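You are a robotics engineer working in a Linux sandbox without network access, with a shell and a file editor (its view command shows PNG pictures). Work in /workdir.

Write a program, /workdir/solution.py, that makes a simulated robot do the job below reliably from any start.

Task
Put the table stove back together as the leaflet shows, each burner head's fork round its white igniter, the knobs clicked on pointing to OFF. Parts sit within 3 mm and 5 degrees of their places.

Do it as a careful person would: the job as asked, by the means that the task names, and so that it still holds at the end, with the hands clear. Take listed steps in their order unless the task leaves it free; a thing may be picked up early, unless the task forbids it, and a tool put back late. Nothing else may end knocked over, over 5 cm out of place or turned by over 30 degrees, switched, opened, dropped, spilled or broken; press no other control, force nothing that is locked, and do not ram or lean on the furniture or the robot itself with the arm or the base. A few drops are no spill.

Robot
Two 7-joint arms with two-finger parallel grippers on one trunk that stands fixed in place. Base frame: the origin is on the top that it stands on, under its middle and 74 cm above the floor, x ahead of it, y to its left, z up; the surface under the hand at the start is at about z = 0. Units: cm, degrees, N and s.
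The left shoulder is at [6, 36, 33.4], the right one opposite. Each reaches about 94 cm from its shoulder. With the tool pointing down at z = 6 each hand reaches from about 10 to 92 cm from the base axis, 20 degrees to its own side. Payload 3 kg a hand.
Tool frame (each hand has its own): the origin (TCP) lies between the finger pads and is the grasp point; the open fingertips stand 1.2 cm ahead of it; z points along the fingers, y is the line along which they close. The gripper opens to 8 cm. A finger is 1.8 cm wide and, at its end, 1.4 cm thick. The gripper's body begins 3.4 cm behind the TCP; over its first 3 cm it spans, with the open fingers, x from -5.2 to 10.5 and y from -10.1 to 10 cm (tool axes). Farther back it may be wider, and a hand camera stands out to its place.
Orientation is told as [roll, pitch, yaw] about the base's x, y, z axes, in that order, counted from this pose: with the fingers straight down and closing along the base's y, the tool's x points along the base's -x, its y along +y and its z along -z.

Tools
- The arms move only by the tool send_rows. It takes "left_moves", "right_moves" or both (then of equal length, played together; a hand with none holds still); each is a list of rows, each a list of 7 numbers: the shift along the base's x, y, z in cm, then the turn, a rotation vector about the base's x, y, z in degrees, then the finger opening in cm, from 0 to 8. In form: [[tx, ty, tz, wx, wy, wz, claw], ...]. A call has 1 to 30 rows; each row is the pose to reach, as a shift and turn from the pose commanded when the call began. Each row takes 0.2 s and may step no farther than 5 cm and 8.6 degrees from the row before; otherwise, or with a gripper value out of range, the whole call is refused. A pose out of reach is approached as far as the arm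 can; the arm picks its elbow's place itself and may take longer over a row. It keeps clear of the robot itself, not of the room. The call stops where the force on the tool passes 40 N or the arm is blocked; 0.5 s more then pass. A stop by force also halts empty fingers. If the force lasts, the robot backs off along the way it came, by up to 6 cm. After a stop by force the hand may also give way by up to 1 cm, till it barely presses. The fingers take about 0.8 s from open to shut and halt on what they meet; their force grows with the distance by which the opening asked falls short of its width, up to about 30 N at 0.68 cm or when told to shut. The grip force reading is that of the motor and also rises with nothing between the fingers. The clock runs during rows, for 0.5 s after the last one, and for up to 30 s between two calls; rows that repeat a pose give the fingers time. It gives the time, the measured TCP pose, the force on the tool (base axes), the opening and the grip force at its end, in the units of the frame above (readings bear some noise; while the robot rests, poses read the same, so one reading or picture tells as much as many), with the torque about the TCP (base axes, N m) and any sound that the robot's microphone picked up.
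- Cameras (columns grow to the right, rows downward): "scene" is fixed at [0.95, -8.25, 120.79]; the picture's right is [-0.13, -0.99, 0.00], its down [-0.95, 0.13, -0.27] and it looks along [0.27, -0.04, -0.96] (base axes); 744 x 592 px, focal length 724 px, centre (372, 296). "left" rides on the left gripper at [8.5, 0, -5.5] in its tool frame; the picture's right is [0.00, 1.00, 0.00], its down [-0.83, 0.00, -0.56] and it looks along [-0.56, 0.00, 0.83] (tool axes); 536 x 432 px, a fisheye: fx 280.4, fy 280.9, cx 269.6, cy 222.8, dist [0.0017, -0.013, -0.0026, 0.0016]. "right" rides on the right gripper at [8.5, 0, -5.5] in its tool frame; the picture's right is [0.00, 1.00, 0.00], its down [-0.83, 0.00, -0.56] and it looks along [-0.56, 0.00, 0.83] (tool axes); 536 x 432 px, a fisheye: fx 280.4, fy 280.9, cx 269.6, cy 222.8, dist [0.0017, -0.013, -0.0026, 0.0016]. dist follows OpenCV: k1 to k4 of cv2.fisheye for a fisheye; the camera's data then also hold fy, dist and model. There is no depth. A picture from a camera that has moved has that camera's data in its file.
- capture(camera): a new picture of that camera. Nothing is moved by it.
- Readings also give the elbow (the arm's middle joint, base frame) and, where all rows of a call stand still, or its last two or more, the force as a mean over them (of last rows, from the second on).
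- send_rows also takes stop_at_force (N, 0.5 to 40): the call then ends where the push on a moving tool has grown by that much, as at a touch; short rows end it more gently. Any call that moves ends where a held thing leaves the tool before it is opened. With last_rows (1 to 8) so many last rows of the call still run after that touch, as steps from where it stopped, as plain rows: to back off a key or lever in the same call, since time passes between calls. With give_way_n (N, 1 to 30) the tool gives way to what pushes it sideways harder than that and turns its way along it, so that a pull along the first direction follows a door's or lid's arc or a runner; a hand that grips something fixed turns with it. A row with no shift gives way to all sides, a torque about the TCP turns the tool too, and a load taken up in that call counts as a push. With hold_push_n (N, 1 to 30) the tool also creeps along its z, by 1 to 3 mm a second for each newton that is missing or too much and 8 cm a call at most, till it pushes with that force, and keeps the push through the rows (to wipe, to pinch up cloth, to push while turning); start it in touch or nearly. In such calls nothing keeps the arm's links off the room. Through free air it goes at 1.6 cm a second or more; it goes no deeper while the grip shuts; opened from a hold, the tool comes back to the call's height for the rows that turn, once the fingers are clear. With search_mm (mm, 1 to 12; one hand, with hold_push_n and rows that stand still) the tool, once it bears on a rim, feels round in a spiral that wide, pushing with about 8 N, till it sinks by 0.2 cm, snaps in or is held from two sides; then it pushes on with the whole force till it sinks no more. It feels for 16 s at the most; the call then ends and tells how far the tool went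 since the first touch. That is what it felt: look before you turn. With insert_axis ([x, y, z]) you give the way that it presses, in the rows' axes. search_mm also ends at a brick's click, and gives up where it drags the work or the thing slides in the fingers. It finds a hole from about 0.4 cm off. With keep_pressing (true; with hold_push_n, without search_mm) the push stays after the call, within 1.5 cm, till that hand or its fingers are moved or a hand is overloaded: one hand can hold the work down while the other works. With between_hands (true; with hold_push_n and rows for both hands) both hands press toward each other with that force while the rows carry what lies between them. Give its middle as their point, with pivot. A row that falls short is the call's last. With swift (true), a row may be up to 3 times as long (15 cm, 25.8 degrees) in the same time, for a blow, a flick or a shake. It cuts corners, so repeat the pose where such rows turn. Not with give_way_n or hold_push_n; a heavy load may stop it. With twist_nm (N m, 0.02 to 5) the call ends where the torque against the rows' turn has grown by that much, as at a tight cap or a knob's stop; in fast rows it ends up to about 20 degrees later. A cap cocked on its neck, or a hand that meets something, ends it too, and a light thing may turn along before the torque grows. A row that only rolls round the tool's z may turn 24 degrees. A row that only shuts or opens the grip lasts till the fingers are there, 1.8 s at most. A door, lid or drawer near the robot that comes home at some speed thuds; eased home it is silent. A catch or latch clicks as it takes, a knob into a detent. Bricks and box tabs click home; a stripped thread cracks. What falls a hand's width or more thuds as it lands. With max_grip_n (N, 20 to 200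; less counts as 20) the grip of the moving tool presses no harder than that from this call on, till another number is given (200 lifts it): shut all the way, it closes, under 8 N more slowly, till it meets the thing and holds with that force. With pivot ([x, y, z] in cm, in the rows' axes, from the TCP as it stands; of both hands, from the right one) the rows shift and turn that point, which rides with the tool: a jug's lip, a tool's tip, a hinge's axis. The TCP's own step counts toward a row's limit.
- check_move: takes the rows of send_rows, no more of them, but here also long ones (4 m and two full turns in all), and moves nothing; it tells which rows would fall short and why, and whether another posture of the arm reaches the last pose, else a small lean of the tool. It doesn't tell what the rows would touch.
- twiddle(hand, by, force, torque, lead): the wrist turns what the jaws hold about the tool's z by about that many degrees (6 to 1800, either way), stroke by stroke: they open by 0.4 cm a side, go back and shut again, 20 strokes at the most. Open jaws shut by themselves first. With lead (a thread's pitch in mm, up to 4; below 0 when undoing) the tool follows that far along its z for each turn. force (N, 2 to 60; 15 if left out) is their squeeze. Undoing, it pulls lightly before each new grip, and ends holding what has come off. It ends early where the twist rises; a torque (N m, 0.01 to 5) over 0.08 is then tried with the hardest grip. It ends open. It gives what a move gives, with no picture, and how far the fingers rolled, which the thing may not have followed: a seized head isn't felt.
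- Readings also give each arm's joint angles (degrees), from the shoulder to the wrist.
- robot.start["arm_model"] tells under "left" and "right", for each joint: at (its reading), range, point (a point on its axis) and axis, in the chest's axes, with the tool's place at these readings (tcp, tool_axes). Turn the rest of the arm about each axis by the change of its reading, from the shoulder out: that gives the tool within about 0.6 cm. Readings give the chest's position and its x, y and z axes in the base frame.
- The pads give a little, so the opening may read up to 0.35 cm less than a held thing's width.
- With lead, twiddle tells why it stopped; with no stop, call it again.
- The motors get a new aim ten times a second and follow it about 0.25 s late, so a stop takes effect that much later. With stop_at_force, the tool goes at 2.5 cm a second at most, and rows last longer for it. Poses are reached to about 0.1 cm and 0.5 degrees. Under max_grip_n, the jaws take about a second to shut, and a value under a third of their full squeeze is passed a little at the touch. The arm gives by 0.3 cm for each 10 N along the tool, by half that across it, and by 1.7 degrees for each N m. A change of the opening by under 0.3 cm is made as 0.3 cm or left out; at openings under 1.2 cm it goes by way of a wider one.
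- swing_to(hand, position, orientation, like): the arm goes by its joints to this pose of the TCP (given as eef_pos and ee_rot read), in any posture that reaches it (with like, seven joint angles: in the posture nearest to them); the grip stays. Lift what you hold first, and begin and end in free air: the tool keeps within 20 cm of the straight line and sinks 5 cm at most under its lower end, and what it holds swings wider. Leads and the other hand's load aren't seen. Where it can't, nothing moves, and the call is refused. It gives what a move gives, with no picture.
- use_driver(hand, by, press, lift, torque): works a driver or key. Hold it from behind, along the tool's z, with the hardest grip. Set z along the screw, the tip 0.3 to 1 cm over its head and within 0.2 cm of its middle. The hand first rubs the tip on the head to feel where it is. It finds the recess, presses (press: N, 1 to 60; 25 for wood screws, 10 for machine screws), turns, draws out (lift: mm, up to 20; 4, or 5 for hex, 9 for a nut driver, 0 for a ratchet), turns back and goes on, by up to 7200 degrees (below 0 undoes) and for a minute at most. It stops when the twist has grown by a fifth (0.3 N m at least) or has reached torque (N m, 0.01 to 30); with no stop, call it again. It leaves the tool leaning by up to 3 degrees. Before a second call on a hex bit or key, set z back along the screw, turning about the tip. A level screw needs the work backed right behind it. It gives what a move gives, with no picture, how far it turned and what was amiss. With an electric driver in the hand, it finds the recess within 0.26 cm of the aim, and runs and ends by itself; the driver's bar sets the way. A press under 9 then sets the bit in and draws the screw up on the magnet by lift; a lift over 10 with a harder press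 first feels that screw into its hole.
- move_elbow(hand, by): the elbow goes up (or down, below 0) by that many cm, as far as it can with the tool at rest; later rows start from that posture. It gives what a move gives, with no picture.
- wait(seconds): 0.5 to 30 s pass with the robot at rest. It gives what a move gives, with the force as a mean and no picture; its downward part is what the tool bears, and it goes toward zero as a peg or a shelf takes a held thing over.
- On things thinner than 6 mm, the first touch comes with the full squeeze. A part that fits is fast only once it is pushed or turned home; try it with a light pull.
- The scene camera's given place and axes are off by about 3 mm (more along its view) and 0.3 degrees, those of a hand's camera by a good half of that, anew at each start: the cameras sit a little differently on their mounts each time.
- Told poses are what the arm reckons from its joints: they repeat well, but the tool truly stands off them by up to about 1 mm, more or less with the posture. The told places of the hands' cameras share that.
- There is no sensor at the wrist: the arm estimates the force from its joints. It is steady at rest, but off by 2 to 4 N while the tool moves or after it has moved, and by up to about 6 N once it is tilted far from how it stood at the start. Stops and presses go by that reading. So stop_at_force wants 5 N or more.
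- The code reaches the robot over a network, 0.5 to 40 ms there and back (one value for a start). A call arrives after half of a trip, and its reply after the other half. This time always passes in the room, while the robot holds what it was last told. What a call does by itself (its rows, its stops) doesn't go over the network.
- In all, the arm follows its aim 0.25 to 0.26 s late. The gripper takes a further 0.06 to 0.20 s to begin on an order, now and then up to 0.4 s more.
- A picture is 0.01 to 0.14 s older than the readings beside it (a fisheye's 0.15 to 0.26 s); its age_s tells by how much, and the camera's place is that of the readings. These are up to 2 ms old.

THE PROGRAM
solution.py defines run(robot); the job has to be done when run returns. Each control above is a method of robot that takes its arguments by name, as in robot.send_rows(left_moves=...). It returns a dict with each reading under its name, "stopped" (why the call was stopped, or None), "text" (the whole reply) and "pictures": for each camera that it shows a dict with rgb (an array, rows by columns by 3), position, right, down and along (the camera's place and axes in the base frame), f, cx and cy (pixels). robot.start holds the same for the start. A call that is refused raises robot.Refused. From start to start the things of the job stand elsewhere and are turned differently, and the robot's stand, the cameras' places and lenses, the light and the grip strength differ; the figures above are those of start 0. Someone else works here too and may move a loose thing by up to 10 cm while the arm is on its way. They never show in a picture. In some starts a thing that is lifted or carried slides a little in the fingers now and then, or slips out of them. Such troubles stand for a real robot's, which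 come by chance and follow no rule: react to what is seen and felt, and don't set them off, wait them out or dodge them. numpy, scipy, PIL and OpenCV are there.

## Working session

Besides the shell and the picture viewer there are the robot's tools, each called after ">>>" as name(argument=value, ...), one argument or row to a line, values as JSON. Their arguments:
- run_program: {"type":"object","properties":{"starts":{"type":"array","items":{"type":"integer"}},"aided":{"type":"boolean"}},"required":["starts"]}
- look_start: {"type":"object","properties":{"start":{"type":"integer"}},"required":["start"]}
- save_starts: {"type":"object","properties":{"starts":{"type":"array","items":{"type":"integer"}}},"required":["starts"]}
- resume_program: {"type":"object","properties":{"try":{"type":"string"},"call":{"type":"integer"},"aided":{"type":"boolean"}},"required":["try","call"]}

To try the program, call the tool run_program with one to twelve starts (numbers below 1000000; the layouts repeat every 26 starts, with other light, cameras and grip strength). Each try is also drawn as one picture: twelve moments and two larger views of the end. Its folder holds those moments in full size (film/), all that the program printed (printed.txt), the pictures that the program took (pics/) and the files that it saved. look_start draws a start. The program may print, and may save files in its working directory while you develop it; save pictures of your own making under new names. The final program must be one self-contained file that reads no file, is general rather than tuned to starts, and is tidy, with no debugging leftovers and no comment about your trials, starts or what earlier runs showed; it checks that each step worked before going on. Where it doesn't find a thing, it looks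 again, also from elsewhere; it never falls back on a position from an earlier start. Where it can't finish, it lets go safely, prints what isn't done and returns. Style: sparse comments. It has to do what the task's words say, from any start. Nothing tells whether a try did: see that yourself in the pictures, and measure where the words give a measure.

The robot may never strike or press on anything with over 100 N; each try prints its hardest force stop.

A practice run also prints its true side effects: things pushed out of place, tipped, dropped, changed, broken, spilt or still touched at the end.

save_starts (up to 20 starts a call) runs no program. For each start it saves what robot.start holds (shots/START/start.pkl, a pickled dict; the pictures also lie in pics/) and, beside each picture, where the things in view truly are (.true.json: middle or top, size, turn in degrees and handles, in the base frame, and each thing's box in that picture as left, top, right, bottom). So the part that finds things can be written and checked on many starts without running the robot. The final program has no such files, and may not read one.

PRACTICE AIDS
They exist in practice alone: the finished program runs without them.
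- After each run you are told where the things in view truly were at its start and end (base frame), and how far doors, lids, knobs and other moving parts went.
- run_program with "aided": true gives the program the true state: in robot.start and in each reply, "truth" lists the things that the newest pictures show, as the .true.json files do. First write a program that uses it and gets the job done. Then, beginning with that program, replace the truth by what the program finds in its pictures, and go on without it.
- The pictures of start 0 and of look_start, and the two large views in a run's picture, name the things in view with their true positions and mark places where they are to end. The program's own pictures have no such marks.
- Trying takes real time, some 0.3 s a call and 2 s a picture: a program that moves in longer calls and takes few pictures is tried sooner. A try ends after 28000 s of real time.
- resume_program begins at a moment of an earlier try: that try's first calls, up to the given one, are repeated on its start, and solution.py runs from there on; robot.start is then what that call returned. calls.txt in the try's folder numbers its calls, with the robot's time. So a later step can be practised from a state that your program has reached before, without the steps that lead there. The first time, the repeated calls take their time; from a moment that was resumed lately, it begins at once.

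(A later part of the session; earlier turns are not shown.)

>>> run_program(
  starts=[78,82,84,88,90,92],
  aided=true,
)

```text
start 78: the program ran to its end; ended at 1559 s after 786 calls; force stops 0; side effects: none; picture: runs/021_start78/film.png
truly, at the start (base frame, cm): table stove middle [42.4, -6.1, 4.0], turned -92.0 degrees; large drip pan middle [12.2, 17.1, 0.7], turned -132.0 degrees; large burner head middle [38.6, 41.6, 0.9], turned -65.0 degrees; large flame crown middle [45.0, -39.8, 0.6], turned -4.0 degrees; large burner cap middle [52.0, 36.7, 0.7], turned 11.0 degrees; large pan support middle [52.7, 23.4, 2.6], turned -174.0 degrees; small drip pan middle [28.1, -51.1, 0.7], turned 109.0 degrees; small burner head middle [57.1, -61.2, 0.9], turned 167.0 degrees; small flame crown middle [22.6, -20.2, 0.6], turned 88.0 degrees; small burner cap middle [49.0, -29.8, 0.7], turned 84.0 degrees; small pan support middle [63.3, -38.6, 2.6], turned -4.0 degrees; coffee pot ring middle [23.0, -29.6, 0.6], turned -96.0 degrees; gas knob middle [12.2, -12.2, 1.4], turned 127.0 degrees; gas knob middle [37.0, -36.2, 1.4], turned 57.0 degrees; leaflet middle [67.2, -7.9, 13.3], turned -91.0 degrees
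truly, at the end (base frame, cm): table stove middle [42.4, -6.1, 4.0], turned -92.0 degrees; large drip pan middle [44.1, 3.6, 6.7], turned -92.0 degrees; large burner head middle [44.7, 3.6, 7.2], turned -92.0 degrees; large flame crown middle [44.1, 3.6, 8.2], turned -20.0 degrees; large burner cap middle [44.1, 3.6, 8.9], turned -19.0 degrees; large pan support middle [44.0, 3.6, 8.6], turned 88.0 degrees; small drip pan middle [43.4, -16.3, 6.7], turned -92.0 degrees; small burner head middle [43.9, -16.4, 7.2], turned -92.0 degrees; small flame crown middle [43.3, -16.5, 8.2], turned 101.0 degrees; small burner cap middle [43.3, -16.4, 8.9], turned 112.0 degrees; small pan support middle [43.6, -16.5, 8.6], turned -1.0 degrees; coffee pot ring middle [43.5, -16.4, 11.1], turned 156.0 degrees; gas knob middle [33.8, -2.1, 7.5], turned -94.0 degrees; gas knob middle [33.5, -9.3, 7.5], turned -90.0 degrees
107 DROP here large drip pan. | 288 DROP stove small drip pan. | 463 DROP seat small burner head. | 557 small burner head has to be taken another way. | 817 small pan support slipped out of the fingers. | 908 DROP here small pan support. | 1045 DROP seat coffee pot ring. | 1199 coffee pot ring is no longer where it was. | 1558 The stove is together.

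start 82: the program ran to its end; ended at 1638 s after 756 calls; force stops 1, the hardest at 40 N; side effects: none; picture: runs/021_start82/film.png
truly, at the start (base frame, cm): table stove middle [43.3, -0.3, 4.0], turned -88.0 degrees; large drip pan middle [21.2, 32.9, 0.7], turned -170.0 degrees; large burner head middle [47.2, 49.8, 0.9], turned 83.0 degrees; large flame crown middle [17.8, -18.6, 0.6], turned 62.0 degrees; large burner cap middle [58.6, 44.9, 0.7], turned -115.0 degrees; large pan support middle [46.2, 31.3, 2.6], turned 175.0 degrees; small drip pan middle [34.1, -31.7, 0.7], turned 6.0 degrees; small burner head middle [33.4, -43.9, 0.9], turned -4.0 degrees; small burner cap middle [50.8, -49.0, 0.7], turned -62.0 degrees; small pan support middle [49.6, -33.9, 2.6], turned -12.0 degrees; coffee pot ring middle [19.1, 7.2, 0.6], turned -29.0 degrees; gas knob middle [15.6, -7.4, 1.4], turned -17.0 degrees; gas knob middle [26.1, -15.5, 1.4], turned -59.0 degrees; leaflet middle [67.6, 0.1, 13.3], turned -90.0 degrees
truly, at the end (base frame, cm): table stove middle [43.3, -0.3, 4.0], turned -88.0 degrees; large drip pan middle [44.4, 9.4, 6.7], turned -88.0 degrees; large burner head middle [44.9, 9.4, 7.2], turned -88.0 degrees; large flame crown middle [44.3, 9.4, 8.2], turned -61.0 degrees; large burner cap middle [44.3, 9.4, 8.9], turned -159.0 degrees; large pan support middle [46.2, 31.3, 2.6], turned 175.0 degrees; small drip pan middle [44.8, -10.7, 6.7], turned -88.0 degrees; small burner head middle [45.6, -10.6, 7.2], turned -89.0 degrees; small flame crown middle [44.9, -10.7, 8.2], turned 19.0 degrees; small burner cap middle [43.3, -8.1, 8.3], turned -85.0 degrees; small pan support middle [49.6, -33.9,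 2.6], turned -12.0 degrees; coffee pot ring middle [19.1, 7.2, 0.6], turned -29.0 degrees; gas knob middle [15.6, -7.4, 1.4], turned -17.0 degrees; gas knob middle [26.1, -15.5, 1.4], turned -59.0 degrees
107 large drip pan hangs askew. | 139 DROP here large drip pan. | refused | 367 DROP stove small burner head. | 597 DROP edge large flame crown. | 671 large flame crown has to be taken another way. | 799 DROP edge small flame crown. | 872 small flame crown has to be taken another way. | refused | 1074 DROP seat small burner cap. | 1210 small burner cap is no longer where it was. | 1629 Stopping: the small burner cap is not to be seen. | 1637 Not done: small burner cap, large pan support, small pan support, coffee pot ring, gas knob, gas knob.

start 84: the program ran to its end; ended at 923 s after 388 calls; force stops 0; side effects: none; picture: runs/021_start84/film.png
truly, at the start (base frame, cm): table stove middle [41.9, 2.7, 4.0], turned -93.0 degrees; large drip pan middle [29.0, 32.5, 0.7], turned -160.0 degrees; large burner head middle [31.6, 50.7, 0.9], turned -58.0 degrees; large flame crown middle [14.4, -8.3, 0.6], turned 76.0 degrees; large burner cap middle [49.7, 46.7, 0.7], turned -91.0 degrees; large pan support middle [46.9, 32.5, 2.6], turned -90.0 degrees; small drip pan middle [10.0, -19.5, 0.7], turned -176.0 degrees; small burner head middle [36.7, -44.5, 0.9], turned 126.0 degrees; small flame crown middle [22.5, 16.6, 0.6], turned 51.0 degrees; small burner cap middle [40.6, -27.9, 0.7], turned 31.0 degrees; small pan support middle [60.9, -28.7, 2.6], turned -97.0 degrees; coffee pot ring middle [12.5, 2.7, 0.6], turned -27.0 degrees; gas knob middle [25.0, -1.8, 1.4], turned 73.0 degrees; gas knob middle [25.5, -20.7, 1.4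], turned -79.0 degrees; leaflet middle [66.1, 1.9, 13.3], turned -90.0 degrees
truly, at the end (base frame, cm): table stove middle [41.9, 2.7, 4.0], turned -93.0 degrees; large drip pan middle [43.8, 12.4, 6.7], turned -94.0 degrees; large burner head middle [15.1, 43.9, 0.9], turned -151.0 degrees; large flame crown middle [14.4, -8.3, 0.6], turned 76.0 degrees; large burner cap middle [49.7, 46.7, 0.7], turned -91.0 degrees; large pan support middle [46.9, 32.5, 2.6], turned -90.0 degrees; small drip pan middle [42.7, -7.7, 6.7], turned -93.0 degrees; small burner head middle [36.7, -44.5, 0.9], turned 126.0 degrees; small flame crown middle [22.5, 16.6, 0.6], turned 51.0 degrees; small burner cap middle [40.6, -27.9, 0.7], turned 31.0 degrees; small pan support middle [60.9, -28.7, 2.6], turned -97.0 degrees; coffee pot ring middle [12.5, 2.7, 0.6], turned -27.0 degrees; gas knob middle [25.0, -1.8, 1.4], turned 73.0 degrees; gas knob middle [25.5, -20.7, 1.4], turned -79.0 degrees
108 DROP stove large drip pan. | 286 DROP tumble large burner head. | 358 there is no way to grip the large burner head. | 890 Stopping: the large burner head is not to be seen. | 922 Not done: large burner head, small burner head, large flame crown, small flame crown, large burner cap, small burner cap, large pan support, small pan support, coffee pot ring, gas knob, gas knob.

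start 88: the program ran to its end; ended at 1275 s after 716 calls; force stops 0; side effects: none; picture: runs/021_start88/film.png
truly, at the start (base frame, cm): table stove middle [43.3, -18.8, 4.0], turned -87.0 degrees; large drip pan middle [26.8, 16.2, 0.7], turned 168.0 degrees; large burner head middle [36.1, 30.8, 0.9], turned 127.0 degrees; large flame crown middle [23.8, -12.4, 0.6], turned -67.0 degrees; large burner cap middle [39.5, 18.7, 0.7], turned -173.0 degrees; large pan support middle [53.9, 15.4, 2.6], turned -104.0 degrees; small drip pan middle [18.2, -57.8, 0.7], turned -178.0 degrees; small burner head middle [29.5, -66.3, 0.9], turned 162.0 degrees; small flame crown middle [14.3, -11.2, 0.6], turned 22.0 degrees; small burner cap middle [24.1, -44.3, 0.7], turned -80.0 degrees; small pan support middle [45.2, -49.8, 2.6], turned -84.0 degrees; coffee pot ring middle [22.5, -27.9, 0.6], turned 85.0 degrees; gas knob middle [20.1, -3.2, 1.4], turned 157.0 degrees; gas knob middle [30.5, -52.2, 1.4], turned 174.0 degrees; leaflet middle [67.4, -18.0, 13.3], turned -90.0 degrees
truly, at the end (base frame, cm): table stove middle [43.3, -18.8, 4.0], turned -87.0 degrees; large drip pan middle [44.1, -9.0, 6.7], turned -87.0 degrees; large burner head middle [44.7, -9.0, 7.2], turned -87.0 degrees; large flame crown middle [44.0, -9.0, 8.2], turned -49.0 degrees; large burner cap middle [44.0, -9.0, 8.9], turned 99.0 degrees; large pan support middle [44.1, -9.0, 8.6], turned 3.0 degrees; small drip pan middle [45.1, -29.0, 6.7], turned -87.0 degrees; small burner head middle [45.7, -28.9, 7.2], turned -87.0 degrees; small flame crown middle [45.1, -29.0, 8.2], turned -29.0 degrees; small burner cap middle [45.2, -28.9, 8.9], turned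 40.0 degrees; small pan support middle [45.2, -29.1, 8.6], turned 3.0 degrees; coffee pot ring middle [45.2, -29.0, 11.1], turned 133.0 degrees; gas knob middle [34.4, -15.6, 7.5], turned -88.0 degrees; gas knob middle [34.8, -22.8, 7.5], turned -89.0 degrees
113 DROP part large drip pan. | 248 large drip pan does not go home. | 521 DROP stove small flame crown. | refused | 693 DROP stove small burner cap. | 833 DROP part large pan support. | 959 DROP seat small pan support. | 1095 DROP stove coffee pot ring. | 1275 The stove is together.

start 90: the program ran to its end; ended at 1003 s after 482 calls; force stops 0; side effects: none; picture: runs/021_start90/film.png
truly, at the start (base frame, cm): table stove middle [41.7, -8.0, 4.0], turned -90.0 degrees; large drip pan middle [18.8, 25.8, 0.7], turned 176.0 degrees; large burner head middle [36.0, 44.9, 0.9], turned 65.0 degrees; large flame crown middle [23.0, -18.7, 0.6], turned 102.0 degrees; large burner cap middle [47.6, 42.7, 0.7], turned -134.0 degrees; large pan support middle [54.9, 24.9, 2.6], turned -109.0 degrees; small drip pan middle [24.9, -36.6, 0.7], turned -39.0 degrees; small burner head middle [39.4, -41.6, 0.9], turned -180.0 degrees; small flame crown middle [8.6, -14.4, 0.6], turned -150.0 degrees; small burner cap middle [20.3, -56.3, 0.7], turned -74.0 degrees; small pan support middle [55.9, -58.8, 2.6], turned 91.0 degrees; coffee pot ring middle [17.9, 10.8, 0.6], turned 27.0 degrees; gas knob middle [41.5, 16.5, 1.4], turned -22.0 degrees; gas knob middle [16.1, -24.4, 1.4], turned 2.0 degrees; leaflet middle [66.1, -8.5, 13.3], turned -90.0 degrees
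truly, at the end (base frame, cm): table stove middle [41.7, -8.0, 4.0], turned -90.0 degrees; large drip pan middle [42.9, 1.6, 6.7], turned -90.0 degrees; large burner head middle [43.7, 1.7, 7.2], turned -90.0 degrees; large flame crown middle [43.1, 1.7, 8.2], turned 134.0 degrees; large burner cap middle [47.7, 42.4, 0.7], turned -134.0 degrees; large pan support middle [54.9, 24.9, 2.6], turned -109.0 degrees; small drip pan middle [43.0, -18.4, 6.7], turned -90.0 degrees; small burner head middle [43.6, -18.3, 7.2], turned -91.0 degrees; small flame crown middle [43.0, -18.3, 8.2], turned -75.0 degrees; small burner cap middle [20.3, -56.3, 0.7], turned -74.0 degrees; small pan support middle [55.9, -58.8, 2.6], turned 91.0 degrees; coffee pot ring middle [17.9, 10.8, 0.6], turned 27.0 degrees; gas knob middle [41.5, 16.5, 1.4], turned -22.0 degrees; gas knob middle [16.1, -24.4, 1.4], turned 2.0 degrees
198 DROP part large burner head. | 370 large flame crown is no longer where it was. | 491 small flame crown does not sit right. | 992 Stopping: the small flame crown is not to be seen. | 1003 Not done: small flame crown, large burner cap, small burner cap, large pan support, small pan support, coffee pot ring, gas knob, gas knob.

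start 92: the program ran to its end; ended at 808 s after 338 calls; force stops 0; side effects: none; picture: runs/021_start92/film.png
truly, at the start (base frame, cm): table stove middle [41.8, -7.8, 4.0], turned -91.0 degrees; large drip pan middle [30.2, 28.5, 0.7], turned -60.0 degrees; large burner head middle [37.2, 42.6, 0.9], turned 107.0 degrees; large flame crown middle [24.1, 10.8, 0.6], turned -158.0 degrees; large burner cap middle [47.0, 39.5, 0.7], turned -28.0 degrees; large pan support middle [49.4, 24.9, 2.6], turned -82.0 degrees; small drip pan middle [25.7, -38.1, 0.7], turned -161.0 degrees; small burner head middle [51.2, -35.4, 0.9], turned 106.0 degrees; small flame crown middle [6.8, -15.1, 0.6], turned -38.0 degrees; small burner cap middle [31.8, -50.9, 0.7], turned -165.0 degrees; small pan support middle [45.5, -53.6, 2.6], turned 91.0 degrees; coffee pot ring middle [16.7, -8.2, 0.6], turned 58.0 degrees; gas knob middle [26.0, -12.0, 1.4], turned -103.0 degrees; gas knob middle [52.0, -42.6, 1.4], turned 44.0 degrees; leaflet middle [67.0, -7.4, 13.3], turned -88.0 degrees
truly, at the end (base frame, cm): table stove middle [41.8, -7.8, 4.0], turned -91.0 degrees; large drip pan middle [43.2, 1.9, 6.7], turned -90.0 degrees; large burner head middle [43.9, 1.9, 7.2], turned -91.0 degrees; large flame crown middle [24.1, 10.8, 0.6], turned -158.0 degrees; large burner cap middle [47.0, 39.5, 0.7], turned -28.0 degrees; large pan support middle [49.4, 24.9, 2.6], turned -82.0 degrees; small drip pan middle [42.8, -18.2, 6.7], turned -91.0 degrees; small burner head middle [41.6, 1.6, 9.0], turned 135.0 degrees; small flame crown middle [6.8, -15.1, 0.6], turned -38.0 degrees; small burner cap middle [31.8, -50.9, 0.7], turned -165.0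 degrees; small pan support middle [45.5, -53.6, 2.6], turned 91.0 degrees; coffee pot ring middle [16.7, -8.2, 0.6], turned 58.0 degrees; gas knob middle [26.0, -12.0, 1.4], turned -103.0 degrees; gas knob middle [52.0, -42.6, 1.4], turned 44.0 degrees
154 DROP here small drip pan. | 285 large burner head slipped out of the fingers. | 430 DROP part small burner head. | 778 Stopping: the small burner head is not to be seen. | 807 Not done: small burner head, large flame crown, small flame crown, large burner cap, small burner cap, large pan support, small pan support, coffee pot ring, gas knob, gas knob.
```

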